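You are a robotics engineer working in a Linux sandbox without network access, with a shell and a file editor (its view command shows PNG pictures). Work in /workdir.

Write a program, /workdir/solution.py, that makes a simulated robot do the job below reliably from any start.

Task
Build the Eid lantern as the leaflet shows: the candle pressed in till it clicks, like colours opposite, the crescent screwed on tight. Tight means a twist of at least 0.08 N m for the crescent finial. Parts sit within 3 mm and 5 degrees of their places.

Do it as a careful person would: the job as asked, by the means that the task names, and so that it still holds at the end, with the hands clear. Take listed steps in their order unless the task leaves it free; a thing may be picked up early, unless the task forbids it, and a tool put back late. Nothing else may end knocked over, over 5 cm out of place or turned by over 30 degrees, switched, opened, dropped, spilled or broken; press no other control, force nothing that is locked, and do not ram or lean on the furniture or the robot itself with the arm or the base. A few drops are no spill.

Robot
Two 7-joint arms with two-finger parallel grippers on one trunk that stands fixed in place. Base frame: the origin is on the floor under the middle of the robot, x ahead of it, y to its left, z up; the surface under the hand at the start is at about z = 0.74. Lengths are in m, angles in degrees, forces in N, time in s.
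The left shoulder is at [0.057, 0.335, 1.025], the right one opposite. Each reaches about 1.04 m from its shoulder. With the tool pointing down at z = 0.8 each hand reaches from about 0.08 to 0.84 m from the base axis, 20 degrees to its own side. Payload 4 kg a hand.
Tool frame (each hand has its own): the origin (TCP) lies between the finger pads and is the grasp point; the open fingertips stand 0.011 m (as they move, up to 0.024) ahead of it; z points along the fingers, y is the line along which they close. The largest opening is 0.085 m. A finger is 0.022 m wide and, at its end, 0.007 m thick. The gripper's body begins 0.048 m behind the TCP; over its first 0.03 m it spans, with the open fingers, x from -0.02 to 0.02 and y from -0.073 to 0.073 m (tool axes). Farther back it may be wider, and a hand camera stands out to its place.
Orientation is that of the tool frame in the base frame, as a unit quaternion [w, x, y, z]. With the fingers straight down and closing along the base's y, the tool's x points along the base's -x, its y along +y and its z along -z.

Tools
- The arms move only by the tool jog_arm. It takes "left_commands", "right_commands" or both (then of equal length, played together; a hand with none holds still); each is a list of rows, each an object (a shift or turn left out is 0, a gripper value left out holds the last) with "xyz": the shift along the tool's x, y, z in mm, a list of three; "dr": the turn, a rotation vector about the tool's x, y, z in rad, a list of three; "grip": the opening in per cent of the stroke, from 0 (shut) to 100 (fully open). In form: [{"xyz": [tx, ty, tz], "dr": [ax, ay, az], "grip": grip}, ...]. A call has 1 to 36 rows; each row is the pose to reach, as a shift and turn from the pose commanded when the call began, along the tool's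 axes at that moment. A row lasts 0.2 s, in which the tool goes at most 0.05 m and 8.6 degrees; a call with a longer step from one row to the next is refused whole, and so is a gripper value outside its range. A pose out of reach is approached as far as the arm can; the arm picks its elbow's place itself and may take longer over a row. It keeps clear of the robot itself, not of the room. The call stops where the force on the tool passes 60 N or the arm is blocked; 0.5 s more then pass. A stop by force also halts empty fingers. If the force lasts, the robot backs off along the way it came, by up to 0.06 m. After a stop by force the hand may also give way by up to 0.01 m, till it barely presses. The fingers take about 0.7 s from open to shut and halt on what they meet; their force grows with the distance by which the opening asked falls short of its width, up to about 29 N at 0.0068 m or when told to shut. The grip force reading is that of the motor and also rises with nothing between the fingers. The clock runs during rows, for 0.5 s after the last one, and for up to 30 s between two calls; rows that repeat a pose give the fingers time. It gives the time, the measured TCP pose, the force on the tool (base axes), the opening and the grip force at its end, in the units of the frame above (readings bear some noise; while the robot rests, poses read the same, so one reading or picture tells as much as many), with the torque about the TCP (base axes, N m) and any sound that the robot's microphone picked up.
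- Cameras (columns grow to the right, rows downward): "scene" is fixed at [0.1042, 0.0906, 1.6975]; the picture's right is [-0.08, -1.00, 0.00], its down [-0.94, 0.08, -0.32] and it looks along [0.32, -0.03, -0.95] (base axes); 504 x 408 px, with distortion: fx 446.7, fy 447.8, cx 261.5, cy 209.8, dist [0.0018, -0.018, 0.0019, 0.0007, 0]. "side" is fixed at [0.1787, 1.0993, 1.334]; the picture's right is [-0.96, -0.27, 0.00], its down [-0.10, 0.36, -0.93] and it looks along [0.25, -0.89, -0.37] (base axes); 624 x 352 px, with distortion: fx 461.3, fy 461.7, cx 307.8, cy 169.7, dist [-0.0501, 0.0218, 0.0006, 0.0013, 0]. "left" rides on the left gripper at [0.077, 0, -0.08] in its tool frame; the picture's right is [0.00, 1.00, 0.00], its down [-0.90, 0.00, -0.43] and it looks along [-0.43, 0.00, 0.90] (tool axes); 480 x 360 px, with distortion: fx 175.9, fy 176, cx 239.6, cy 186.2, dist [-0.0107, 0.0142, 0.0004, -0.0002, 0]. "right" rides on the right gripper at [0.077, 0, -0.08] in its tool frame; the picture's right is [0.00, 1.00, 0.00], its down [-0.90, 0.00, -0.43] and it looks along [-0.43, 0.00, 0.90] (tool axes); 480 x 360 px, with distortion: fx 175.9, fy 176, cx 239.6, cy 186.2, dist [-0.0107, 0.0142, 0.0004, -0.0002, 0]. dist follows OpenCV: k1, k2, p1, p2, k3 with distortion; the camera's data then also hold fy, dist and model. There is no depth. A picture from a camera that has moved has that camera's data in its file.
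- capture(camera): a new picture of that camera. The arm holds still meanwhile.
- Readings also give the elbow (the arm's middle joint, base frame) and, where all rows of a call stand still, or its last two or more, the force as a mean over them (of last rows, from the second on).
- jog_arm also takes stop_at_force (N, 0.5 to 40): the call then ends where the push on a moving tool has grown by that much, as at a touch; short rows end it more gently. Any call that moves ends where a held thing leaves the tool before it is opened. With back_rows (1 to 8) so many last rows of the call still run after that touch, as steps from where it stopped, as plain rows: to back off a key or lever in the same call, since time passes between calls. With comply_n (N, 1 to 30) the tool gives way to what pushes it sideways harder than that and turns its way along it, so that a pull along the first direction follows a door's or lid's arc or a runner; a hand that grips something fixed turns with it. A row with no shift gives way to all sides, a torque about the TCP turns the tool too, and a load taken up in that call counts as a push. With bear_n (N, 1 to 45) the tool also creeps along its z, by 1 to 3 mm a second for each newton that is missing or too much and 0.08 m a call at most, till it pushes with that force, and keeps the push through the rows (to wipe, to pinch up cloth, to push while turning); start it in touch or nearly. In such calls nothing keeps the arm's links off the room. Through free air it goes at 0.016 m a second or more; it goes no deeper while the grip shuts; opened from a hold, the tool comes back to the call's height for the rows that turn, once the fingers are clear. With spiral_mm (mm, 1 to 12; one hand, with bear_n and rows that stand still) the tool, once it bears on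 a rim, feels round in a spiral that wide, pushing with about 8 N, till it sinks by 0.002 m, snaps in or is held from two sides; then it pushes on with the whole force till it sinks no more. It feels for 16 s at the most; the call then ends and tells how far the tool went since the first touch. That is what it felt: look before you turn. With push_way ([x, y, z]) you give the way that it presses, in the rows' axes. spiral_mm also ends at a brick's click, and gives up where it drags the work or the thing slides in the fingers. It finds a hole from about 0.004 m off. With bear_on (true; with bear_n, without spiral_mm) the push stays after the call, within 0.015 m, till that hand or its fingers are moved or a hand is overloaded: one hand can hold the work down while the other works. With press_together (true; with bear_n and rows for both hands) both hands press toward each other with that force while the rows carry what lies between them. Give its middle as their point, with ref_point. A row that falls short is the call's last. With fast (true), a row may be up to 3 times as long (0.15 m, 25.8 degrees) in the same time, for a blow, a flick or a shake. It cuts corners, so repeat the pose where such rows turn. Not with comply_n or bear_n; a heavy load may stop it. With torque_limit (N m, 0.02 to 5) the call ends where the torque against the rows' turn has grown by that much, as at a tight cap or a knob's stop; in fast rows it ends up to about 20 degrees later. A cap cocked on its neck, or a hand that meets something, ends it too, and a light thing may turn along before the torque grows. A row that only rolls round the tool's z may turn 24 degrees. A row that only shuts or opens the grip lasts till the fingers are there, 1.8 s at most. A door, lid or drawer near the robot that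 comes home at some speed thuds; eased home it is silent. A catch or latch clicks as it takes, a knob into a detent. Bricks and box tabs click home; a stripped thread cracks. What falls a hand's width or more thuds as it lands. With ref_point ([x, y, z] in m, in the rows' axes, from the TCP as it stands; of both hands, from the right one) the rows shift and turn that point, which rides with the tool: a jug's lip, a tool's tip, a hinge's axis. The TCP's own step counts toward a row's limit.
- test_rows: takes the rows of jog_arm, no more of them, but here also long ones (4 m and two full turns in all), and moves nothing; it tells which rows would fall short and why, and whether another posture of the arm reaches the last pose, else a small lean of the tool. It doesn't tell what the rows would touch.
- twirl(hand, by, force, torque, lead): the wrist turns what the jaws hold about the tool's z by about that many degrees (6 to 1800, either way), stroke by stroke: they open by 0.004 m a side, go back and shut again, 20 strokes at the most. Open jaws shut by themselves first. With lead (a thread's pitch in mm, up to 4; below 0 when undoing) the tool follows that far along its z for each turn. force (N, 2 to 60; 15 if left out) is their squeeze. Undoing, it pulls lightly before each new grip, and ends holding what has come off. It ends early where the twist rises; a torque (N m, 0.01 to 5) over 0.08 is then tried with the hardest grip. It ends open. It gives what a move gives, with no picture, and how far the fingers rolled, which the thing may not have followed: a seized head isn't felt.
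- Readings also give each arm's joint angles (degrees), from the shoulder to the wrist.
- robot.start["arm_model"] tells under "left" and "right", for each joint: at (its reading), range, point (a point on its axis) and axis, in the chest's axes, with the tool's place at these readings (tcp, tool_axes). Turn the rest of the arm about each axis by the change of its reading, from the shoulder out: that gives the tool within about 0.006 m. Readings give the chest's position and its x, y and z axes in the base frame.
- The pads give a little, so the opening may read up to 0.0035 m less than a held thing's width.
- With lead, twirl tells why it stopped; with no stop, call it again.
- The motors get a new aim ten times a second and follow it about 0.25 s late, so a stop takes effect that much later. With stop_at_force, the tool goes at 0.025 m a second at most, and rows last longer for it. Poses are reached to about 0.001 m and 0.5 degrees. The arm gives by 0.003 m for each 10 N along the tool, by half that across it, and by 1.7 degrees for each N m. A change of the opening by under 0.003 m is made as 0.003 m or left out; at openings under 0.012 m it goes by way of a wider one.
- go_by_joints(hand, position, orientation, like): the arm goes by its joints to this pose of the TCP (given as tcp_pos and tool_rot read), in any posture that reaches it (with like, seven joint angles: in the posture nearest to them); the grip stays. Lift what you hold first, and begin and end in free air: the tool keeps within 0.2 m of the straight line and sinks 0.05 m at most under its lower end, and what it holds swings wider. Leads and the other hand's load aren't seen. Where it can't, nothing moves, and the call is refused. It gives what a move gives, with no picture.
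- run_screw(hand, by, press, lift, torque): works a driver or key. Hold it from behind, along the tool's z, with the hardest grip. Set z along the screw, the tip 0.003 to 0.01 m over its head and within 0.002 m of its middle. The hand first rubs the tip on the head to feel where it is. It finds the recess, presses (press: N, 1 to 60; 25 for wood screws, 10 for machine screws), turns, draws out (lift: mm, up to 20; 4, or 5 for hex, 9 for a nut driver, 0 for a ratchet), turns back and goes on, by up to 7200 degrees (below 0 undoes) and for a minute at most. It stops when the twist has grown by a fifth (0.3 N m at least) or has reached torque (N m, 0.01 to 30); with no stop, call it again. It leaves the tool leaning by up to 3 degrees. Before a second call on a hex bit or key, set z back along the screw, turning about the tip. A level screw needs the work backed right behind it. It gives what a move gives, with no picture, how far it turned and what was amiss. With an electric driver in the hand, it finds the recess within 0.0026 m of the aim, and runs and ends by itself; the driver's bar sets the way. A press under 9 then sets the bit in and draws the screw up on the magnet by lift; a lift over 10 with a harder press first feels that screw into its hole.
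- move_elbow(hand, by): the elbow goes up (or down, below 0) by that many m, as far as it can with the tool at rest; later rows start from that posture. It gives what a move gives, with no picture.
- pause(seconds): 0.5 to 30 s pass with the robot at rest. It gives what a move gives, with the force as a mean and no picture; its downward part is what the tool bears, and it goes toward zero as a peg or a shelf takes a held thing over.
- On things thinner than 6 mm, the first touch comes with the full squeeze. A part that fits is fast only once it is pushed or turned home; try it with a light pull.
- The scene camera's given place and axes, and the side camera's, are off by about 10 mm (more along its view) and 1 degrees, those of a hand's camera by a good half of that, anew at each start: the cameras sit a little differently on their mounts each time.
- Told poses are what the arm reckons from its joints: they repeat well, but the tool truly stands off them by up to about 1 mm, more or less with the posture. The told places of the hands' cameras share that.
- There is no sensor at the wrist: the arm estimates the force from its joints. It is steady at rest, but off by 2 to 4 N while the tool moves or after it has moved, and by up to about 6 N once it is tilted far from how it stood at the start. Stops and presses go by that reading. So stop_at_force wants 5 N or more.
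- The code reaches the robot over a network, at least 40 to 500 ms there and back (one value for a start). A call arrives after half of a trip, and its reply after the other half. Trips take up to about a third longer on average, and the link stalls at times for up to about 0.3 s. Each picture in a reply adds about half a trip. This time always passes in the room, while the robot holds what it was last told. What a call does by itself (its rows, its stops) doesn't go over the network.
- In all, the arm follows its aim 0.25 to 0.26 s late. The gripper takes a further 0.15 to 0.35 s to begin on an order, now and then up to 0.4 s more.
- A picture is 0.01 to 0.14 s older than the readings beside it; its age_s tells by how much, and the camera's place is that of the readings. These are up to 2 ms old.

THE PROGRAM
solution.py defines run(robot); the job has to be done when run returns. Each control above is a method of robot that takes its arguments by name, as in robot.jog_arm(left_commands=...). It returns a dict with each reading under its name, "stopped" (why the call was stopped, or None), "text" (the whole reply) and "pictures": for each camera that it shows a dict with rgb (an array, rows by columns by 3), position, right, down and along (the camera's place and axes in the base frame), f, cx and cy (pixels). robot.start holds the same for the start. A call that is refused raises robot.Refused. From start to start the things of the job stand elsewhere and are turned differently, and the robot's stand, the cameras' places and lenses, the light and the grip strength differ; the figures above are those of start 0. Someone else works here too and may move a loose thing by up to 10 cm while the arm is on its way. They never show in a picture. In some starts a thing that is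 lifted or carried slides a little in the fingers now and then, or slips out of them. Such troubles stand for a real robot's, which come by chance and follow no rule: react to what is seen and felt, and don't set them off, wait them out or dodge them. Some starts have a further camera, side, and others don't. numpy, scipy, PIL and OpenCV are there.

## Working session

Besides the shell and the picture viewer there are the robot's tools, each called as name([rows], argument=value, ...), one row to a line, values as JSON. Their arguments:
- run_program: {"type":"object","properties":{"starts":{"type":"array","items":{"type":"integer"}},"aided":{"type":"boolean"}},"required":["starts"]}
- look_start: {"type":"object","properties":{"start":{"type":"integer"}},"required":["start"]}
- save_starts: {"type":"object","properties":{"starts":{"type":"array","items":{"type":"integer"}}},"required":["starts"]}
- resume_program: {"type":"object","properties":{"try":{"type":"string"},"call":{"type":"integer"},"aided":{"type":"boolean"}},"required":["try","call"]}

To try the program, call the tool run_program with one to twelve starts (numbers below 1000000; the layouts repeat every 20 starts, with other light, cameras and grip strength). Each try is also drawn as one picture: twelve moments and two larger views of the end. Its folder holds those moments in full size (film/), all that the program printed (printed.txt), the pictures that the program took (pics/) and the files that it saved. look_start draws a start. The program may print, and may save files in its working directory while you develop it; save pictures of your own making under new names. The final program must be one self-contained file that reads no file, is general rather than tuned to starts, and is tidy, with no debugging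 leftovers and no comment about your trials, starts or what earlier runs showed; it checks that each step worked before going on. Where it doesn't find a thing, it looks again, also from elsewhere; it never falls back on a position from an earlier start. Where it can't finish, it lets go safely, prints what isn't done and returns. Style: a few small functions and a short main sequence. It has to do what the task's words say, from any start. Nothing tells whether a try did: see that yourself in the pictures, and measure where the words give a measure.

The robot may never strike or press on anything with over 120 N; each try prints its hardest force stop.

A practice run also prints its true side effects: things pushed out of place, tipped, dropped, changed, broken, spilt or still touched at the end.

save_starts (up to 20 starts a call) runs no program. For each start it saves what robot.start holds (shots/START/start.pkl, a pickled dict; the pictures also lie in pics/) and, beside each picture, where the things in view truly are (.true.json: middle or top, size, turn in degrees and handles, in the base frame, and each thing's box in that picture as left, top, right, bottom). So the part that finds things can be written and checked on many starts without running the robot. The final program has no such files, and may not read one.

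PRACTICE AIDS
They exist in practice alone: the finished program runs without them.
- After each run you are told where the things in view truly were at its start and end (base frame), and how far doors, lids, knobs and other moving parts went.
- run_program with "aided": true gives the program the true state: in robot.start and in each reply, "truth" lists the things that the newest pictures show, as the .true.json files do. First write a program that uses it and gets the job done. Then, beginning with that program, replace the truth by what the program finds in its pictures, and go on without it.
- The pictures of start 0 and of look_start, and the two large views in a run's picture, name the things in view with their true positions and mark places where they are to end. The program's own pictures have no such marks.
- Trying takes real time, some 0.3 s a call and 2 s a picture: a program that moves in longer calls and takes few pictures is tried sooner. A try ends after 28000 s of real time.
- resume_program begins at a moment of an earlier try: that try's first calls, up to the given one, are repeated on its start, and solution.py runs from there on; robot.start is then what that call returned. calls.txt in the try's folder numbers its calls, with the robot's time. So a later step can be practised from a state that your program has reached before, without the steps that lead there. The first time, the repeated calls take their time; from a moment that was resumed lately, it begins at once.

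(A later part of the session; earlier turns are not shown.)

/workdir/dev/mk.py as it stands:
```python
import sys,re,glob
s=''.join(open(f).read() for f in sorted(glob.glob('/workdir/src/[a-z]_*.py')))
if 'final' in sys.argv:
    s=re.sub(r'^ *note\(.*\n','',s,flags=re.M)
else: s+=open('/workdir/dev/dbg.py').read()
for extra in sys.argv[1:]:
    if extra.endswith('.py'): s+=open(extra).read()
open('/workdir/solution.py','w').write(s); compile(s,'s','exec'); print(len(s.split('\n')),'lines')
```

```bash
cd /workdir && cp -r src src_042b && cp src_042/* src/ && python3 dev/mk.py final && python3 dev/lint.py; awk 'length>120' solution.py; wc solution.py; cat solution.py | sed -n 1,420p
```

```text
1292 lines
unused globals ['run']
undefined top i
undefined top j
undefined top turn
undefined top colour
undefined top yaw
undefined top y
undefined top x
 1291  8293 64126 solution.py
"""Builds the Eid lantern: candle, four posts, red panes, blue panes, roof, crescent finial.

Poses are 4 x 4 matrices in the bench frame: its origin lies on the floor under the lantern's base
and its x points away from the robot. Poses are in metres and degrees, the sizes of things in mm.
"""
import itertools
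from contextlib import suppress
from copy import copy
from dataclasses import dataclass, replace

import cv2
import numpy as np
from scipy.optimize import least_squares
from scipy.spatial.transform import Rotation

TABLE, BOARD, RACK, FLOOR = 0.740, 0.746, 0.762, 0.766  # FLOOR is the top of the lantern's base
BRINK = -0.237  # x of the table's near edge
UP = np.array([0.0, 0.0, 1.0])
CORNERS = [(1, -1), (-1, -1), (1, 1), (-1, 1)]
CUBE = np.array(list(itertools.product((-1, 1), repeat=3)))
CHANCE = np.random.default_rng(0)


class Stuck(Exception):
    """The job cannot go on."""


class Missed(Stuck):
    """An attempt failed; another one may succeed."""


# ---------------------------------------------------------------- poses and boxes

def frame(x=0.0, y=0.0, z=0.0, yaw=0.0, pitch=0.0, roll=0.0):
    pose = np.eye(4)
    pose[:3, :3] = Rotation.from_euler('ZYX', [yaw, pitch, roll], degrees=True).as_matrix()
    pose[:3, 3] = x, y, z
    return pose


def apply(pose, points):
    return points @ pose[:3, :3].T + pose[:3, 3]


def inverse(pose):
    return np.linalg.inv(pose)


def unit(v):
    return v / (np.linalg.norm(v, axis=-1, keepdims=True) + 1e-12)


def raised(pose, by):
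    return frame(z=by) @ pose


def backed(pose, by):
    """A hand's pose drawn back as nearly upward as the part between its fingers allows."""
    return frame(*by * unit(UP - pose[2, 1] * pose[:3, 1])) @ pose


def lean(pose):
    return np.degrees(np.arccos(np.clip(pose[2, 2], -1, 1)))


def distance(one, other):
    return np.linalg.norm(one[:3, 3] - other[:3, 3])


def aside(one, other):
    return np.linalg.norm(one[:2, 3] - other[:2, 3])


def turns(step, end=360):
    return np.array([frame(yaw=yaw) for yaw in np.arange(0, end, step)])


def box(width, depth, z0, z1, x=0.0, y=0.0):
    """A box, as the map that takes the cube from -1 to 1 onto it."""
    size = np.diag([width / 2000, depth / 2000, (z1 - z0) / 2000, 1])
    return (frame(x / 1000, y / 1000, (z0 + z1) / 2000) @ size)[None]


def bottom(boxes):
    return boxes[..., 2, 3] - abs(boxes[..., 2, :3]).sum(-1)


def swollen(boxes, by):
    growth = 1 + by / np.linalg.norm(boxes[..., :3], axis=1)
    return boxes * np.c_[growth, np.ones(len(boxes))][:, None]


def gap(boxes, others):
    """The least distance between two sets of boxes; below 0 where they overlap."""
    one, other = np.broadcast_arrays(boxes.reshape(-1, 1, 4, 4), others)
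    sides = np.concatenate([one[..., :3, :3], other[..., :3, :3]], -1).swapaxes(-1, -2)
    across = np.cross(sides[..., :3, None, :], sides[..., None, 3:, :]).reshape(*sides.shape[:2], 9, 3)
    axes = unit(np.concatenate([sides, across + 1e-9], -2))
    apart = abs(axes @ (one - other)[..., :3, 3:])[..., 0] - abs(axes @ sides.swapaxes(-1, -2)).sum(-1)
    return apart.max(-1).min()


def hidden(eye, points, boxes):
    """Per point: whether one of the boxes stands between the eye and it."""
    into = inverse(boxes)
    start, ray = (into @ np.r_[eye, 1])[:, None, :3], (points - eye) @ into[:, :3, :3].swapaxes(1, 2) + 1e-9
    low, high = (-1 - start) / ray, (1 - start) / ray
    enter, leave = np.minimum(low, high).max(-1), np.maximum(low, high).min(-1)
    return ((0 < enter) & (enter < np.minimum(leave, 0.985))).any(0)


# ---------------------------------------------------------------- what the parts look like
# A shape is a table of edge samples: point, tangent, the normals of the two faces that meet
# there, and the colour that is stronger inside the edge than outside.

GREEN, NOT_GREEN, GOLD, WARM, WHITE, DARK, RED, BLUE, STRAW, SHADE = range(10)


def rectangle(w, h, x=0.0, y=0.0):
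    return np.array([(-w, -h), (w, -h), (w, h), (-w, h)]) / 2 + (x, y)


def arc(r, x=0.0, y=0.0, start=0, end=345, count=24):
    a = np.radians(np.linspace(start, end, count))
    return np.c_[x + r * np.cos(a), y + r * np.sin(a)]


def prism(outline, z0, z1, colour, place=np.eye(4), gap=4.0):
    """Edges of an anticlockwise outline drawn out from z0 to z1; a flat mark if the two are equal."""
    corners = np.c_[outline, np.zeros(len(outline))]
    sides = np.roll(corners, -1, 0) - corners
    normals = np.cross(unit(sides), UP)
    rows = []
    for k, (corner, side, normal) in enumerate(zip(corners, sides, normals)):
        count = max(1, round(np.linalg.norm(side) / gap))
        for p in corner + np.outer((np.arange(count) + 0.5) / count, side):
            rows.append([p + z1 * UP, unit(side), UP, normal if z1 > z0 else 0.02 * normal - UP])
            if z1 > z0:
                rows.append([p + z0 * UP, unit(side), -UP, normal])
        rows += [[corner + z * UP, UP, normals[k - 1], normal] for z in np.arange(z0 + gap / 2, z1 - 1, gap)]
    rows = np.array(rows) @ place[:3, :3].T
    rows[:, 0] = rows[:, 0] / 1000 + place[:3, 3]
    return np.c_[rows.reshape(-1, 12), np.full(len(rows), colour)].astype(np.float32)


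UPRIGHT = frame(roll=90)
HOLES = np.vstack([prism(rectangle(10, 10, 41 * i, 41 * j), 0, 0, DARK, gap=2.5) for i, j in CORNERS])
PLINTH = np.vstack([HOLES, prism(rectangle(112, 112), -20, 0, GREEN, gap=7)])
BASE = np.vstack([PLINTH, prism(arc(21.5), 6, 6, WARM), prism(arc(19), 6, 6, GREEN)])
CANDLE = np.vstack([prism(arc(18.8), 0, 19.5, WHITE), prism(arc(18.8), 19.5, 19.5, WHITE),
                    prism(arc(4, end=330, count=12), 22.6, 32.8, WARM, gap=2)])
ROOF = np.vstack([prism(rectangle(108, 108), 0, 4.5, GREEN, gap=6), prism(arc(38.4), 15, 15, WARM),
                  prism(arc(14.5), 34, 56, GREEN),
                  *[prism(arc(3.75, 41 * i, 41 * j, 0, 315, 8), 4.5, 4.5, NOT_GREEN) for i, j in CORNERS]])
CRESCENT = np.vstack([arc(13.8, 0, 30.8, 145, 395, 15), arc(11.3, 0, 37.7, 346, 194, 9)])
FINIAL = np.vstack([prism(arc(12.4), 0, 14.8, GOLD, gap=3), prism(CRESCENT, -1.6, 1.6, GOLD, UPRIGHT)])
PIN = np.vstack([prism(arc(3, end=315, count=8), 104, 110, GOLD, gap=2),
                 prism(arc(1.6, end=270, count=4), 114, 114, GOLD)])
POSTED = np.vstack([PLINTH, *[PIN + np.r_[0.041 * i, 0.041 * j, np.zeros(11)] for i, j in CORNERS]]).astype(np.float32)
POST = np.vstack([PIN, prism(rectangle(16, 16), -1.5, 104, STRAW), prism(rectangle(9.4, 9.4), -14, -2, STRAW),
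                  *[prism(rectangle(3.6, 92, y=50), 8, 8, SHADE, turn @ UPRIGHT, gap=4) for turn in turns(90)]])
FRAME = prism(rectangle(72, 102, y=51), -1.5, 1.5, GOLD, UPRIGHT)
ARCH = np.vstack([arc(32, -8, 62, 0, 75.5, 6), arc(32, 8, 62, 119.6, 180, 5), [(-24, 12), (24, 12)]])
PANES = {colour: np.vstack([FRAME, *[prism(ARCH, 1.5, 1.5, colour, turn @ UPRIGHT) for turn in turns(180)]])
         for colour in (RED, BLUE)}


# ---------------------------------------------------------------- the kit and its jig

@dataclass(eq=False)
class Part:
    name: str
    shape: np.ndarray
    boxes: np.ndarray
    telltale: tuple           # a colour, and points at which the part shows it
    rests: list               # the ways it can stand or lie loose, each turned all round; all but two are guesses
    alike: np.ndarray         # turns about its axis that make no difference in its seat
    grips: list               # poses of the hand on it, each with the width between the fingers
    depth: float              # how far it goes into its seat
    push: float               # the force that seats it, in N
    sure: float               # the match above which two views surely show it
    marks: np.ndarray = None  # edges that show the holding hand how far it has slid
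    righting: list = ()       # grips by which it can be turned upright when it lies
    shifting: list = ()       # further grips by which it can then at least be moved
    pose: np.ndarray = None   # where it was last seen
    whereabouts: tuple = ()   # x and y of where it was last measured, or left the hand
    mishandled: bool = False  # whether it may have come to lie anyhow
    blanks: tuple = ()        # places at which it has been looked for in vain since
    snags: tuple = ()         # places at which a grip on it has failed
    glimpses: tuple = ()      # views from between the fingers that put it elsewhere than it was measured

    def middle(self):
        return (self.pose @ self.boxes)[0, :3, 3]

    def may_be_at(self, places):
        """Per place: whether it lies short of the leaflet, and the part has not just been looked for there in vain."""
        apart = np.linalg.norm(places[:, None] - np.reshape(self.blanks[-3:], (-1, 3)), axis=2)
        return (places[:, 0] < 0.19) & (apart > 0.035).all(1)


def grips(width, place, step, pitches=(0,), past=0.0):
    """Grips with the fingertips at a place on a part, or so far past it, turned all round its z."""
    tip = frame(z=fingertip(width) - past)
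    return [(place @ turn @ frame(pitch=pitch) @ tip, width) for turn in turns(step) for pitch in pitches]


def fingertip(opening):
    """How far the fingertips stand ahead of the TCP."""
    return 0.0245 - 0.0135 * (opening / 0.085) ** 2.2


def side_grips(width, sides, heights, pasts, pitches=(0,), yaw=90):
    """Grips from above on a part that lies on one of its sides, so many degrees apart."""
    return [grip for turn in turns(sides) for z in heights for past in pasts
            for grip in grips(width, turn @ frame(z=z, roll=-90) @ frame(yaw=yaw), 180, pitches, past)]


def face_grips(width, middle, depths):
    """Grips on the faces of a plate over each of its four edges, the fingertips so far from its middle."""
    edges = [middle @ frame(pitch=90 * k) @ frame(x, z=depths[k % 2]) for k in range(4) for x in (-0.02, 0, 0.02)]
    return [grip for edge in edges for grip in grips(width, edge, 180, (0, -30, 30))]


def fallen(thickness, height, lift, tilt, step=12):
    """A part lying with its middle raised by so much and its top tilted up by so many degrees, turned all round."""
    return turns(step) @ frame(z=thickness / 2 + lift, roll=90 - tilt) @ frame(z=-height / 2)


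LEANS, TILTS = (0, -15, 15), (0, -25, 25)  # pitches of the hand on a part that stands, or lies
PROPS = [(0, 0), (0.016, 0), (0.009, 10), (0.009, -10)]  # lift and tilt of a part that lies flat or on the jig


def new_candle():
    return Part(
        'candle', CANDLE, box(36, 36, 0, 24), telltale=(WARM, [(0, 0, 0.027)]), marks=CANDLE, sure=0.45,
        rests=[fallen(0.0376, 0.0195, 0, 0), turns(360), fallen(0.0376, 0.0195, 0.0013, -46)],
        alike=turns(30), depth=0.006, push=25,
        grips=grips(0.0376, frame(z=0.0097), 15, LEANS),
        righting=grips(0.0376, frame(z=0.015), 10, (62, 70), 0.006),
        shifting=grips(0.0376, frame(z=0.0097), 10, (90, 115, 140), 0.006))


def new_post(pose):
    return Part(
        'post', POST, np.vstack([box(16, 16, 0, 104), box(6, 6, -14, 114)]), telltale=(GOLD, [(0, 0, 0.108)]),
        marks=PIN, sure=0.25, rests=[fallen(0.016, 0.1, *prop, 6) for prop in PROPS],
        alike=turns(90), depth=0.014, push=15, pose=pose,
        grips=grips(0.016, frame(z=0.0675), 90, LEANS),
        righting=side_grips(0.016, 90, (0.04, 0.02), (0.005,)),
        shifting=side_grips(0.016, 90, (0.05, 0.02, 0.085), (0.005,), TILTS))


def new_pane(pose):
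    rim = [(0, 0, 0.006), *[(x, 0, z) for x in (-0.03, 0.03) for z in (0.01, 0.05, 0.092)]]
    return Part(
        'pane', PANES[RED], box(72, 3, 0, 102), telltale=(GOLD, rim), sure=0.25,
        rests=[fallen(0.003, 0.102, *prop, 6) for prop in (*PROPS, (0.035, 42))],
        alike=turns(180), depth=0.104, push=8, pose=pose,
        grips=grips(0.003, frame(z=0.07), 180, LEANS),
        righting=side_grips(0.072, 180, (0.045, 0.035, 0.02), (0.006, 0.0025)),
        shifting=(side_grips(0.072, 180, (0.05, 0.035, 0.02, 0.07, 0.088), (0.006, 0.0025), TILTS)
                  + face_grips(0.003, frame(z=0.051), (0.029, 0.014))))


def new_roof():
    return Part(
        'roof', ROOF, np.vstack([box(108, 108, 0, 5), box(70, 70, 0, 28), box(28, 28, 0, 56), box(6, 6, 0, 65)]),
        telltale=(GOLD, [(0.028, 0, 0.02)]), marks=ROOF, sure=0.4, rests=[turns(7.5, 90)],
        alike=turns(90), depth=0.010, push=12,
        grips=grips(0.030, frame(z=0.0405), 15, LEANS),
        righting=face_grips(0.0045, frame(z=0.00225, roll=90), (0.041, 0.041)))


def new_finial():
    return Part(
        'finial', FINIAL, box(26, 26, 0, 38), telltale=(GOLD, [(0, 0, 0.007)]), marks=FINIAL, sure=0.4,
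        rests=[fallen(0.026, 0.03, 0, 0), turns(15, 180)],
        alike=turns(30), depth=0.0035, push=6,
        grips=grips(0.026, frame(z=0.0025), 180),
        righting=grips(0.026, frame(z=0.014), 15, (62, 70), 0.006),
        shifting=(side_grips(0.026, 15, (0.009,), (0.006, 0.0035), TILTS)
                  + side_grips(0.037, 180, (0.019,), (0.005, 0.0025), yaw=0)))


SEATS = [frame(), *[frame(0.041 * i, 0.041 * j) for i, j in CORNERS],  # on the base, in the order of the leaflet
         *[frame(yaw=yaw) @ frame(y=0.041) for yaw in (-90, 90, 0, 180)], frame(z=0.104), frame(z=0.160)]
POST_RACK = [frame(x, y, RACK) for y in (0.205, 0.27) for x in (0.005, 0.075)]
PANE_RACK = [frame(x, y, BOARD, 90) for y in (-0.17, -0.27) for x in (0.005, 0.075)]
GROUND = np.vstack([box(1200, 1600, 700, 740, 300), box(310, 680, 700, 746, -40), box(124, 124, 700, 758),
                    box(112, 112, 700, 766), box(43, 43, 700, 772),
                    box(110, 105, 700, 762, 40, 237.5), box(110, 200, 700, 762, 40, -220)])
KEEP_OUT = np.vstack([frame(0.17, 0, TABLE, pitch=33) @ box(400, 800, 0, 330, 200),  # the leaflet, the table's ends
                      box(1000, 400, 700, 900, 0, 720), box(1000, 400, 700, 900, 0, -720)])
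CUSHION = box(1200, 1600, 700, 812)  # as high as a loose part, wherever one may have been put


def spots(x, y, half_x, half_y, step=0.004):
    """Points of the board and the table, in a rectangle about x and y."""
    grid = np.mgrid[x - half_x:x + half_x:step, y - half_y:y + half_y:step].reshape(2, -1).T
    return np.c_[grid, np.where((abs(grid - (-0.04, 0)) < (0.155, 0.34)).all(1), BOARD, TABLE)]




# ---------------------------------------------------------------- finding shapes in pictures

TOE = 14  # a change of exposure scales pixel values about this much below zero


def gains(rgb):
    """Per channel: the gain that gives the white of the table and the leaflet its usual tint and brightness."""
    colours = rgb.reshape(-1, 3)
    brightness = colours.sum(1)
    low, high = np.percentile(brightness, (85, 97))
    white = colours[(low <= brightness) & (brightness <= high)].mean(0)
    return np.float32((np.clip(white[1], 180, 200) * np.array([0.99, 1, 0.97]) + TOE) / (white + TOE))


class View:
    """A picture as maps of colour strength, with the camera's pose (corrected by its mount's error)."""

    def __init__(self, picture, mount, origin, screens, gain):
        self.lens, self.screens, self.things = picture, screens, []
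        self.told = np.eye(4)
        self.told[:3, :3] = Rotation.from_matrix(np.c_[picture['right'], picture['down'], picture['along']]).as_matrix()
        self.told[:3, 3] = picture['position']
        self.pose = inverse(origin) @ self.told @ mount
        rgb = np.maximum((np.float32(picture['rgb']) + TOE) * gain - TOE, 0)
        r, g, b = cv2.split(cv2.GaussianBlur(rgb, (0, 0), 0.6 * max(1.0, float(gain[1])) ** 0.4))
        self.maps = np.vstack([
            (g - r) / 20,                                        # GREEN
            (r - g) / 12 + 1,                                    # NOT_GREEN
            np.maximum(g - 1.4 * b, -3) / 14,                    # GOLD
            (r - b) / 30,                                        # WARM
            (np.minimum(r, b) - 0.5 * np.maximum(r, g)) / 22 - 0.8,  # WHITE
            2.5 - (r + g + b) / 60,                              # DARK
            (r - 1.7 * g) / 15,                                  # RED
            (b - r) / 15,                                        # BLUE
            np.min([g - b - 1.1 * (r - g), 1.5 * b - 0.6 * g, r - g], 0) / 10,  # STRAW
            30 - 4 * np.log(r + g + b + 30)])                    # SHADE

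    def pixels(self, points):
        """Pixels of points given in the camera's frame, and whether each lies in the picture."""
        lens, (height, width) = self.lens, self.lens['rgb'].shape[:2]
        k1, k2, p1, p2, k3 = map(float, lens.get('dist', np.zeros(5)))
        depth = np.maximum(points[..., 2], 1e-3)
        x, y = np.clip(points[..., 0] / depth, -2, 2), np.clip(points[..., 1] / depth, -2, 2)
        r = x * x + y * y
        stretch = 1 + r * (k1 + r * (k2 + r * k3))
        u = lens['cx'] + lens['f'] * (x * stretch + 2 * p1 * x * y + p2 * (r + 2 * x * x))
        v = lens['cy'] + lens.get('fy', lens['f']) * (y * stretch + 2 * p2 * x * y + p1 * (r + 2 * y * y))
        return u, v, (u > 1) & (u < width - 2) & (v > 1) & (v < height - 4) & (r < 3.2)

    def colour(self, colour, points):
        """Strength of a colour at points given in the camera's frame; 0 outside the picture."""
        u, v, inside = self.pixels(points)
        u, v = np.atleast_2d(np.float32(u), np.float32(v + colour * len(self.lens['rgb'])))
        return np.where(inside, cv2.remap(self.maps, u, v, cv2.INTER_LINEAR).reshape(inside.shape), np.nan)

    def bare(self, shape, pose):
        """The shape with those edges blanked that known things hide."""
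        shape = shape.copy()
        shape[hidden(self.pose[:3, 3], apply(pose, shape[:, :3]), self.screens), 3:6] = 0
        return shape

    def without(self, boxes):
        """This view with all that it shows of these boxes painted out."""
        view, mask = copy(self), np.zeros(self.lens['rgb'].shape[:2], np.uint8)
        for one in boxes:
            u, v, _ = self.pixels(apply(inverse(self.pose) @ one, CUBE))
            cv2.fillConvexPoly(mask, cv2.convexHull(np.int32(np.c_[u, v])), 1)
        view.maps = np.where(np.tile(mask, (SHADE + 1, 1)), np.nan, self.maps)
        return view

    def outline(self, shape, poses):
        """Per pose: the edge points, a step of one pixel outward from each, and their shares of the outline."""
        poses = np.float32(inverse(self.pose) @ poses)
        point, tangent, one, other = (shape[:, k:k + 3] @ poses[..., :3, :3].swapaxes(-1, -2) for k in (0, 3, 6, 9))
        point = point + poses[..., None, :3, 3]
        across = np.cross(tangent, unit(point))
        front, back = (one * point).sum(-1) < 0, (other * point).sum(-1) < 0
        solid = (shape[:, 6:9] * shape[:, 9:12]).sum(-1) > -0.99
        share = np.linalg.norm(across, axis=-1) * ((front != back) & (front | solid))
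        outward = np.sign((across * (one + other)).sum(-1, keepdims=True))
        return point, unit(across) * outward * point[..., 2:] / self.lens['f'], share

    def match(self, shape, poses, slack=0.0):
        """Per pose: how well the picture shows the shape's outline, give or take slack, from about 0 to 1."""
        point, across, share = self.outline(shape, poses)
        reach = np.maximum(1.5, slack * self.lens['f'] / np.maximum(point[..., 2:], 0.05))
        inner, outer = (self.colour(shape[:, 12], point + way * reach * across) for way in (-1, 1))
        step = np.minimum(inner - outer, np.maximum(2 * inner, 0))
        return (np.tanh(np.nan_to_num(step)) * share).sum(-1) / (share.sum(-1) + 0.03 * len(shape))

    def edges(self, shape, pose, reach):
        """Edge points of the shape, each with the plane through the camera in which the picture shows it."""
        point, across, share = self.outline(shape, pose)
        offsets = np.arange(-reach - 1, reach + 1.1, 0.25)
        profile = self.colour(shape[:, 12:], point[:, None] + offsets[:, None] * across[:, None])
        drop, offsets = np.nan_to_num(profile[:, :-8] - profile[:, 8:]), offsets[4:-4]
        strength = drop.max(1)
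        peak = np.maximum(drop - 0.7 * strength[:, None], 0) * (abs(offsets - offsets[drop.argmax(1), None]) < 1.6)
        offset = peak @ offsets / (peak.sum(1) + 1e-9)
        plane = unit(across - point * (offset * (across ** 2).sum(1) / (point ** 2).sum(1))[:, None])
        plane *= (np.tanh(strength) * np.sqrt(share) / (np.linalg.norm(across, axis=1) + 1e-9))[:, None]
        found = (share > 0) & (strength > 0.3) & (abs(offset) < reach - 0.4)
        return shape[found, :3], plane[found]


def misfit(edges, pose):
    """Distances in pixels between found edges and a shape at this pose in the camera's frame."""
    points, planes = edges
    return (apply(pose, points) * planes).sum(1)


def nudge(amounts):
    return frame(*amounts[:3] / 1000, *amounts[3:])


def refine(shape, views, pose, spread, reaches=(5, 3, 2, 2)):
```

```bash
cd /workdir && sed -n 420,860p solution.py
```

```text
def refine(shape, views, pose, spread, reaches=(5, 3, 2, 2)):
    """Fits the pose to the pictures; spread is how far (mm, degrees) it may be off along and about its own axes."""
    spread, amounts = np.array(spread, float), np.zeros(6)
    sights = [(view, view.bare(shape, pose)) for view in views]
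    for reach in reaches:
        found = [(inverse(view.pose), view.edges(seen, pose @ nudge(amounts * spread), reach)) for view, seen in sights]
        def residuals(a):
            moved = pose @ nudge(a * spread)
            return np.concatenate([misfit(edges, camera @ moved) for camera, edges in found] + [0.4 * a])
        amounts = least_squares(residuals, amounts, loss='cauchy', f_scale=0.2 * reach, max_nfev=25).x
    pose = pose @ nudge(amounts * spread)
    return pose, np.mean([view.match(seen, pose) for view, seen in sights])


def play(pose, lift=0.0, tilt=0.0):
    """The spread of a thing at rest: free to shift and turn on its support, and by so much to rise and tilt."""
    vertical = abs(pose[2, :3]) > 0.7
    return np.r_[np.where(vertical, lift, 6), np.where(vertical, 8, tilt)[::-1]]


def best(shape, views, poses, slack, count):
    scores = [sum(view.match(shape, poses[k:k + 500], slack) for view in views) for k in range(0, len(poses), 500)]
    return poses[np.argsort(-np.concatenate(scores + [[]]))[:count]]


def jiggled(poses):
    """The poses, each in all small shifts and turns on its support."""
    steps = (-0.0014, 0, 0.0014)
    moves = np.array([frame(x, y, 0, yaw) for x, y, yaw in itertools.product(steps, steps, (-5, 0, 5))])
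    poses, moves = np.repeat(poses, len(moves), 0), np.tile(moves, (len(poses), 1, 1))
    poses[:, :3, :3] = moves[:, :3, :3] @ poses[:, :3, :3]
    poses[:, :3, 3] += moves[:, :3, 3]
    return poses


def search(part, view, places):
    """The part's likeliest pose and its match, over all the ways it can rest in these places."""
    colour, (point, *_) = part.telltale
    found = [(None, 0.0)]
    for rests in part.rests:
        points = (rests @ np.r_[point, 1])[:, None, :3]
        bare = places[~hidden(view.pose[:3, 3], places + points[0] * UP, view.screens)]
        if len(bare):
            ways, hits = np.nonzero(view.colour(colour, apply(inverse(view.pose), bare + points)) > 0.6)
            poses = rests[ways]
            poses[:, :3, 3] += bare[hits]
            poses = best(part.shape, [view], best(part.shape[::5], [view], poses, 0.0025, 1500), 0.0025, 40)
            found += [refine(part.shape, [view], pose, play(pose), (3, 2, 2))
                      for pose in best(part.shape, [view], jiggled(poses), 0, 1)]
    return max(found, key=lambda f: f[1])


def shaken(poses, pivot, shift, turn):
    """The poses, each shifted and turned about a point of its own by a chance amount."""
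    moves = np.tile(np.eye(4), (len(poses), 1, 1))
    moves[:, :3, :3] = Rotation.from_rotvec(CHANCE.normal(0, turn, (len(poses), 3))).as_matrix()
    moves[:, :3, 3] = pivot - moves[:, :3, :3] @ pivot + CHANCE.normal(0, shift, (len(poses), 3))
    return poses @ moves


def in_sight(views, points):
    return ~np.all([hidden(view.pose[:3, 3], points, view.screens) for view in views], 0)


def glints(colour, views, space):
    """Points within a box at which two of the views show the colour, and no known thing accounts for it."""
    cloud = apply(space, CHANCE.uniform(-1, 1, (200, 3000, 3)))
    strengths = [view.without(view.things).colour(colour, apply(inverse(view.pose), cloud)) for view in views]
    strengths = np.sort(np.clip(np.nan_to_num(strengths), 0, 2.5), 0)
    showing = strengths[-2] > max(0.55, 0.6 * strengths[-2].max())
    cloud = cloud[showing][np.argsort(-strengths.sum(0)[showing] * CHANCE.uniform(0.8, 1, showing.sum()))[:10000]]
    return cloud[in_sight(views, cloud)][:2000]


def tumble(part, views, space):
    """The part's likeliest poses within a box, with their matches, however it may have come to lie."""
    (colour, points), middle = part.telltale, part.boxes[0, :3, 3]
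    if not len(cloud := glints(colour, views, space)):
        return []
    poses = shaken(np.tile(np.eye(4), (30000, 1, 1)), middle, 0, 10)
    poses[:, :3, 3] = CHANCE.choice(cloud, len(poses))
    poses[:, :3, 3] -= np.einsum('nij,nj->ni', poses[:, :3, :3], CHANCE.choice(points, len(poses)))
    size = np.linalg.norm(part.shape[:, :3] - middle, axis=1).max()
    flip = frame(*middle, roll=180) @ frame(*-middle)
    for slack in (0.006, 0.005, 0.004, 0.003, 0.002, 0.001):
        bulk = poses @ part.boxes[0]
        poses = poses[(bottom(bulk) > TABLE - 0.01 - slack) & in_sight(views, bulk[:, :3, 3])]
        poses = best(part.shape[::5 if slack > 0.0035 else 2], views, poses, slack, 300)
        poses = np.vstack([poses, poses @ flip, shaken(np.repeat(poses, 12, 0), middle, slack / 2, 1.5 * slack / size)])
    found, slides = [], np.array([frame(z=z) for z in np.arange(-0.04, 0.041, 0.002)])
    for pose, turn in itertools.product(best(part.shape, views, poses, 0, 1), (np.eye(4), flip)):
        pair = sorted(views, key=lambda view: -view.match(part.shape, pose))[:2]
        pose = refine(part.shape, pair, pose @ turn, (3, 3, 3, 5, 5, 5))[0]
        found.append(refine(part.shape, pair, best(part.shape, pair, pose @ slides, 0, 1)[0], (3, 3, 3, 5, 5, 5)))
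    return found


def calibrate(views, sightings, base):
    """The error of a hand camera's mount and the base's pose that best explain several views of the base."""
    found = [(view.told, view.edges(PLINTH, seen, 2)) for view, seen in zip(views, sightings)]
    def poses(a):
        return nudge(a[:6]), base @ nudge(np.r_[a[6:10], 0, 0])
    def residuals(a):
        mount, pose = poses(a)
        prior = a * [0.1, 0.1, 0.1, 0.5, 0.5, 0.5, 0.01, 0.01, 1.0, 0.01]
        return np.concatenate([misfit(edges, inverse(told @ mount) @ pose) for told, edges in found] + [prior])
    amounts = least_squares(residuals, np.zeros(10)).x
    fit = least_squares(residuals, amounts, loss='soft_l1', f_scale=0.5)
    return *poses(fit.x), np.median(abs(fit.fun))


# ---------------------------------------------------------------- the hands
# A hand's pose is that of its TCP with z pointing up the arm and x away from the camera.

FLIP = np.diag([-1.0, 1, -1, 1])  # between a hand's frame and its tool frame
EYE = np.array([-0.077, 0, 0.08])
POSTURE = [-45, 10, -25, 105, 4, 69, 140]  # the joints of a parked arm, elbow up
ROOM = 0.018  # how much wider than a part the fingers open


def hand_boxes(opening):
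    opening = np.clip(opening, 0, 0.085)
    half, tip = 500 * opening, 1000 * fingertip(opening)
    finger = np.vstack([box(22, 9, -tip, 12 - tip, y=half + 4.5), box(22, 14, 12 - tip, 36 - tip, y=half + 7),
                        box(28, 30, 36 - tip, 66 - tip, y=half + 15)])
    return np.vstack([finger, frame(yaw=180) @ finger, box(40, 146, 48, 110), box(95, 76, 75, 160, 8),
                      box(65, 36, 68, 135, -72), box(96, 96, 150, 360)])


class Hand:
    """One arm with its gripper, its camera and what it holds."""

    def __init__(self, job, side):
        self.job, self.side, self.sign = job, side, 1 if side == 'left' else -1
        self.origin, self.mount = frame(0.48), np.eye(4)  # the bench frame as this arm reckons it; the camera's error
        self.rest = frame(0.36, 0.47 * self.sign, 1.02, 60 * self.sign)  # where it parks, in the robot's frame
        self.gain = gains(job.readings['pictures'][side]['rgb'])
        self.part = self.held = self.width = self.home = None

    def other(self):
        return self.job.hands[self.side == 'left']

    def read(self, name):
        return self.job.readings[f'{self.side}_{name}']

    def pose(self):
        told = frame(*self.read('tcp_pos'))
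        told[:3, :3] = Rotation.from_quat(np.roll(self.read('tool_rot'), -1)).as_matrix()
        return inverse(self.origin) @ told @ FLIP

    def numbers(self, pose):
        """Place, yaw, pitch and roll, with the yaw as the wrist can turn to it."""
        yaw, pitch, roll = Rotation.from_matrix(pose[:3, :3]).as_euler('ZYX', degrees=True)
        middle = 130 * self.sign
        return np.r_[pose[:3, 3], middle + (yaw - middle + 180) % 360 - 180, pitch, roll]

    def between(self, poses, stride=1):
        """Poses a row apart (or so many rows) on the way through these poses."""
        way = []
        for a, b in zip(map(self.numbers, poses), map(self.numbers, poses[1:])):
            rows = max(np.linalg.norm(b[:3] - a[:3]) / 0.04, abs(b[3:] - a[3:]).sum() / 7.5, 1e-6) / stride
            way += [frame(*numbers) for numbers in np.linspace(a, b, int(np.ceil(rows)) + 1)[1:]]
        return np.array(way)

    def rows(self, poses):
        moves = FLIP @ inverse(self.pose()) @ poses @ FLIP
        return {f'{self.side}_commands': [
            {'xyz': (1000 * move[:3, 3]).tolist(), 'dr': Rotation.from_matrix(move[:3, :3]).as_rotvec().tolist()}
            for move in moves]}

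    def comfort(self, pose):
        """How far the pose lies within the arm's reach and the wrist's turn, on the scale of a clearance."""
        span = np.linalg.norm(apply(self.origin @ pose, 0.31 * UP) - (0.057, 0.335 * self.sign, 1.025))
        return min((span - 0.25) / 3, (0.725 - span) / 3, (145 - abs(self.numbers(pose)[3] - 130 * self.sign)) / 2000)

    def helper(self):
        """The bulk of the other hand, if that is holding a part out."""
        return [self.other().pose() @ hand_boxes(self.other().width)] if self.other().part else []

    def reaches(self, poses):
        rows = self.rows(self.between([self.pose(), *poses], 7))
        return 'fall short' not in self.job.call('test_rows', **rows)['text']

    def route(self, start, end):
        """The lowest way up, across and down that keeps the hand and its load clear of everything."""
        bulk = hand_boxes(self.read('opening'))
        if self.part:
            bulk = np.vstack([bulk, self.held @ self.part.boxes])
        others = np.vstack([self.job.things(self.part), KEEP_OUT, *self.helper(), CUSHION])
        for height in np.arange(0.85, 1.2, 0.02):
            way = [raised(pose, max(height - pose[2, 3], 0)) for pose in (start, end)]
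            if all(gap(pose @ bulk, others) > 0.02 for pose in [way[0], *self.between(way)]):
                return [*way, end]
        raise Missed(f'the {self.side} hand has no free way')

    def go(self, *poses):
        way = self.between([self.pose(), *poses])
        for k in range(0, len(way), 36):
            stopped = self.job.call('jog_arm', **self.rows(way[k:k + 36]))['stopped']
            error = self.numbers(self.pose()) - self.numbers(way[k:k + 36][-1])
            if stopped or np.linalg.norm(error[:3]) > 0.012 or abs(error[3:]).max() > 4:
                raise Missed(f'the {self.side} arm stopped short ({stopped})')

    def feel(self, pose, force, step=0.02):
        """Moves toward the pose, so far with each row, until it meets the force."""
        way = self.between([self.pose(), pose], step / 0.04)[:36]
        return self.job.call('jog_arm', **self.rows(way), stop_at_force=force)

    def travel(self, pose):
        self.job.make_way(self)
        self.go(*self.route(self.pose(), pose))

    def park(self):
        self.go(*self.route(self.pose(), inverse(self.origin) @ self.rest))

    def unwind(self):
        """Parks the arm in the posture from which the wrist can turn as far as all later moves count on."""
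        high = raised(self.rest, 0.07)
        self.go(frame(*high[:3, 3] - self.read('tcp_pos')) @ self.pose())
        quaternion = np.roll(Rotation.from_matrix((high @ FLIP)[:3, :3]).as_quat(), 1)
        self.job.call('go_by_joints', hand=self.side, position=high[:3, 3].tolist(),
                      orientation=quaternion.tolist(), like=POSTURE)

    def open(self, width):
        self.job.call('jog_arm', **{f'{self.side}_commands': [{'grip': min(100, width / 0.00085)}]})

    def holds(self):
        return abs(self.read('opening') - self.width) < min(0.004, 0.6 * self.width)

    def above(self, target):
        return (self.pose() @ self.held)[2, 3] - target[2, 3]

    def look(self, part=None):
        """A picture in which to look for the part."""
        picture = self.job.call('capture', camera=self.side)['pictures'][self.side]
        fingers = self.pose() @ hand_boxes(self.read('opening') + 0.004)
        return self.job.screened(View(picture, self.mount, self.origin, fingers, self.gain), part)


class Job:
    """The robot, its latest readings and the parts."""

    def __init__(self, robot):
        self.robot, self.readings = robot, dict(robot.start)
        self.hands, self.busy = [Hand(self, 'left'), Hand(self, 'right')], None
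        self.base = frame(z=FLOOR)
        self.candle, self.roof, self.finial = new_candle(), new_roof(), new_finial()
        self.posts, self.panes = list(map(new_post, POST_RACK)), list(map(new_pane, PANE_RACK))
        self.parts = [self.candle, *self.posts, *self.panes, self.roof, self.finial]

    def call(self, name, **arguments):
        try:
            reply = getattr(self.robot, name)(**arguments)
        except self.robot.Refused as refusal:
            raise Missed(f'{name} was refused: {refusal}')
        self.readings.update(reply)
        return reply

    def others(self, but):
        """The parts whose places are known, but for one."""
        return [part for part in self.parts if part is not but and part.pose is not None]

    def things(self, but=None):
        return np.vstack([part.pose @ part.boxes for part in self.others(but)])

    def screened(self, view, part):
        """The view as it serves to look for the part, which all else that is known may hide."""
        view = copy(view)
        view.things = self.things(part)
        view.screens = np.vstack([view.screens[:10], GROUND, view.things])
        return view

    def untwinned(self, views, part):
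        """The views with the other parts that look like this one painted out."""
        twins = [twin.pose @ swollen(twin.boxes, 0.002)[0] for twin in self.others(part) if twin.shape is part.shape]
        return [self.screened(view, part).without(twins) for view in views]

    def nearest_first(self, part, bias=0.0):
        """The hands by their nearness to the part, with a bias toward the one that is out."""
        return sorted(self.hands, key=lambda hand: -hand.sign * part.middle()[1] - bias * (hand is self.busy))

    def make_way(self, hand):
        """Lets this hand be the one that is out; the other parks, unless it is holding a part out."""
        if self.busy not in (None, hand) and not self.busy.part:
            self.busy.park()
        self.busy = hand


# ---------------------------------------------------------------- finding the base and the parts

LOOKOUTS = [(-0.08, 0, 20), (-0.08, -0.22, 20), (-0.08, 0.22, 20), (-0.1, 0.14, 90), (-0.1, -0.14, 90),
            (0.07, -0.1, 180), (0.07, 0.1, 180), (-0.04, -0.24, 180), (-0.04, 0.24, 180)]  # x, y and yaw of a hand
BENCH = (0, 0, 0.28, 0.45)  # its middle, and how far it goes to either side
ORBIT = [(0.30, 5, 0, 0, (15, 0)), (0.16, 5, 0, 0, (15, 0)), (0.22, 60, -15, 0, (10, 20)), (0.24, 90, 20, 0, (20, -15)),
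         (0.17, 180, 0, 0, (15, 0)), (0.28, 180, 0, 0, (30, 0)), (0.22, 90, 0, 20, (5, 0))]  # ways of facing the base


def facing(point, reach, yaw, pitch=0, roll=0, off=(15, 0)):
    """The hand's pose whose camera sees the point at this distance, so many degrees off its middle."""
    sight = frame(pitch=off[0], roll=-off[1])[:3, :3] @ (0.43, 0, -0.9)
    return frame(*point, yaw, pitch, roll) @ frame(*(-reach * sight - EYE))


def find_base(job):
    """Sets the bench frame roughly, from a picture taken high above."""
    base = replace(job.roof, shape=BASE, telltale=(GREEN, [(0.035, 0, 0)]), rests=[frame(yaw=-30) @ turns(6, 61)])
    for (x, y), hand in itertools.product([(0, 0), (-0.05, 0.1), (-0.05, -0.1)], job.hands):
        hand.travel(frame(x, y, 1.04, 20 * hand.sign))
        view = hand.look()
        view.screens = view.screens[:6]
        places = spots(-0.02, 0, 0.18, 0.25) * (1, 1, 0) + FLOOR * UP
        pose, score = search(base, view, places)
        if score > 0.3:
            pose, score = refine(BASE, [view], pose, (5, 5, 5, 2, 2, 2))
        if score > 0.6:
            origin = hand.origin @ frame(pose[0, 3], pose[1, 3], 0, np.degrees(np.arctan2(pose[1, 0], pose[0, 0])))
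            job.hands[0].origin = job.hands[1].origin = origin
            return
    raise Missed('the base is not to be seen')


def tune(hand):
    """Looks at the base from all round, to learn the camera's true mount and the bench frame."""
    shifts = np.array([frame(x, y, FLOOR) for x, y, _ in spots(0, 0, 0.025, 0.025, 0.002)])
    views, sightings = [], []
    for reach, yaw, pitch, roll, off in ORBIT:
        pose = facing(FLOOR * UP, reach, yaw * hand.sign, pitch, roll * hand.sign, off)
        if hand.comfort(pose) > 0:
            hand.travel(pose)
            view = hand.look()
            view.screens = view.screens[:6]
            seen, score = refine(BASE, [view], best(BASE, [view], shifts, 0.002, 1)[0], (5, 5, 5, 2, 2, 2))
            if score > 0.55:
                views.append(view)
                sightings.append(seen)
    if len(views) < 5:
        raise Missed(f'the {hand.side} camera does not show the base well enough')
    hand.mount, base, residual = calibrate(views, sightings, raised(hand.origin, FLOOR))
    hand.origin = raised(base, -FLOOR)
    if residual > 0.5:
        raise Missed(f'the views of the {hand.side} camera do not agree')


def redness(view, pane):
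    """How many more points of the pane's window show red than blue."""
    points = apply(pane.pose, np.mgrid[-0.016:0.017:0.004, 0:1, 0.04:0.081:0.004].reshape(3, -1).T)
    bare, points = ~hidden(view.pose[:3, 3], points, view.screens), apply(inverse(view.pose), points)
    return np.sum(bare & (view.colour(RED, points) > 1)) - np.sum(bare & (view.colour(BLUE, points) > 1))


def sort_panes(job):
    """Tells the panes in the rack by their colour, and puts the red ones before the blue ones."""
    hand = job.hands[1]
    for x, yaw in [(-0.07, -15), (0.03, -165), (-0.12, -30)]:
        hand.travel(frame(x, -0.2, 0.96, yaw))
        view = hand.look()
        votes = np.array([redness(view, pane) for pane in job.panes])
        if np.sum(votes > 8) == np.sum(votes < -8) == 2:
            for pane, red in zip(job.panes, votes > 0):
                pane.name, pane.shape = ('red pane', PANES[RED]) if red else ('blue pane', PANES[BLUE])
            job.parts[5:9] = sorted(job.panes, key=lambda pane: pane.name != 'red pane')
            return
    raise Missed('two red and two blue panes are not to be seen in the rack')


def survey(job, parts, area=BENCH):
    """Looks over an area for loose parts, from more places if one does not show."""
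    found, pictures = {part: (None, part.sure - 0.05) for part in parts}, []
    places, space = spots(*area), frame(*area[:2], TABLE + 0.095) @ np.diag([*area[2:], 0.095, 1])
    lookouts = sorted(LOOKOUTS, key=lambda lookout: (abs(np.subtract(lookout[:2], area[:2])) > area[2:]).any())
    for k, (x, y, yaw) in enumerate(lookouts):
        wanted = [part for part in parts if found[part][1] < (0.68 if k < 3 else 0.45)]
        if not wanted:
            break
        hand = job.hands[int(y < 0)] if y else job.busy
        hand.travel(frame(x + CHANCE.uniform(-0.01, 0.01), y, 1.01, yaw * hand.sign))
        pictures.append(hand.look())
        for part in wanted:
            views = job.untwinned(pictures, part)
            latest = views[-1].without(swollen(views[-1].things, 0.002))
            guesses = [search(part, latest, places[part.may_be_at(places)])]
            if k in (2, 4, 6, 8) and max(guesses[0][1], found[part][1]) < 0.5:
                guesses += [(pose, score) for pose, score in tumble(part, views, space)
                            if part.may_be_at((pose @ part.boxes)[:1, :3, 3])]
            found[part] = max([found[part], *guesses], key=lambda f: f[1])
    for part in parts:
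        part.pose = found[part][0]


def viewpoints(job, hand, part):
    """Pairs of poses from which the hand sees the part from two sides, the best first."""
    points, faces = apply(part.pose, part.shape[:, :3]), part.shape[:, 6:9] @ part.pose[:3, :3].T
    middle, things, bulk = points.mean(0), np.vstack([job.things(part), GROUND]), hand_boxes(hand.read('opening'))
    others = np.vstack([job.things(), KEEP_OUT, CUSHION])
    def merit(pose):
        eye = apply(pose, EYE)
        if hand.comfort(pose) < 0.003 or gap(pose @ bulk, others) < 0.02:
            return 0
        showing = np.maximum((faces * unit(eye - points)).sum(1), 0) * ~hidden(eye, points, things)
        return showing.mean() / np.linalg.norm(eye - middle) ** 0.7
    pairs = [[frame(*middle, yaw * hand.sign) @ frame(0.06, side * (rise + 0.08), rise) for side in (-0.45, 0.45)]
             for yaw in range(15, 250, 25) for rise in (0.11, 0.16, 0.21)]
    merits = np.array([min(map(merit, pair)) for pair in pairs]) * CHANCE.uniform(0.85, 1, len(pairs))
    return [pairs[k] for k in np.argsort(-merits) if merits[k] > 0]


def look_round(job, part):
    """Two views of the part, by the hand on its side if that can; none if neither can."""
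    for hand in job.nearest_first(part, 0.06):
        for pair in viewpoints(job, hand, part)[:4]:
            job.make_way(hand)
            pair.sort(key=lambda pose: distance(pose, hand.pose()))
            if hand.reaches([*hand.route(hand.pose(), pair[0]), *hand.route(*pair)]):
                views = []
                for pose in pair:
                    hand.travel(pose)
                    views.append(hand.look(part))
                return views
    return []


def loose_poses(job, part, views):
    """Poses and matches of a loose part near where it was last seen: at rest on the ground, or propped up a little."""
    near, spin = spots(*part.middle()[:2], 0.03, 0.03), np.array([0, 0, 0, 10, 0, 0]) * (part is job.finial)
    guesses = [search(replace(part, rests=[rests]), view, near)[0] for rests in part.rests[:2] for view in views]
    found = [refine(part.shape, views, pose, play(pose) + spin) for pose in guesses if pose is not None]
    found = [(pose, score - 0.1 * (gap(pose @ part.boxes, GROUND) < -0.003)) for pose, score in found]
    pose = max([*found, refine(part.shape, views, part.pose, play(part.pose))], key=lambda f: f[1])[0]
    tilted, score = refine(part.shape, views, pose, play(pose, 4, 6))
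    return [*found, (tilted, score - 0.06)]


def measure(job, part, views):
    """The pose near where the part was last seen that fits the views best, and its match; odd poses count less."""
    upright, middle = lean(part.pose) < 20, part.middle()
    if upright and abs(middle[:2]).max() < 0.05:
        spread = (1, 1, 3, 8 if part is job.finial else 1, 0, 0)
        found = [refine(part.shape, views, raised(part.pose, by), spread) for by in (0, 0.006)]
    elif upright and part in job.posts + job.panes:
        found = [refine(part.shape, views, part.pose, (0.7, 0.7, 0, 0.1, 0, 0))]
    else:
```

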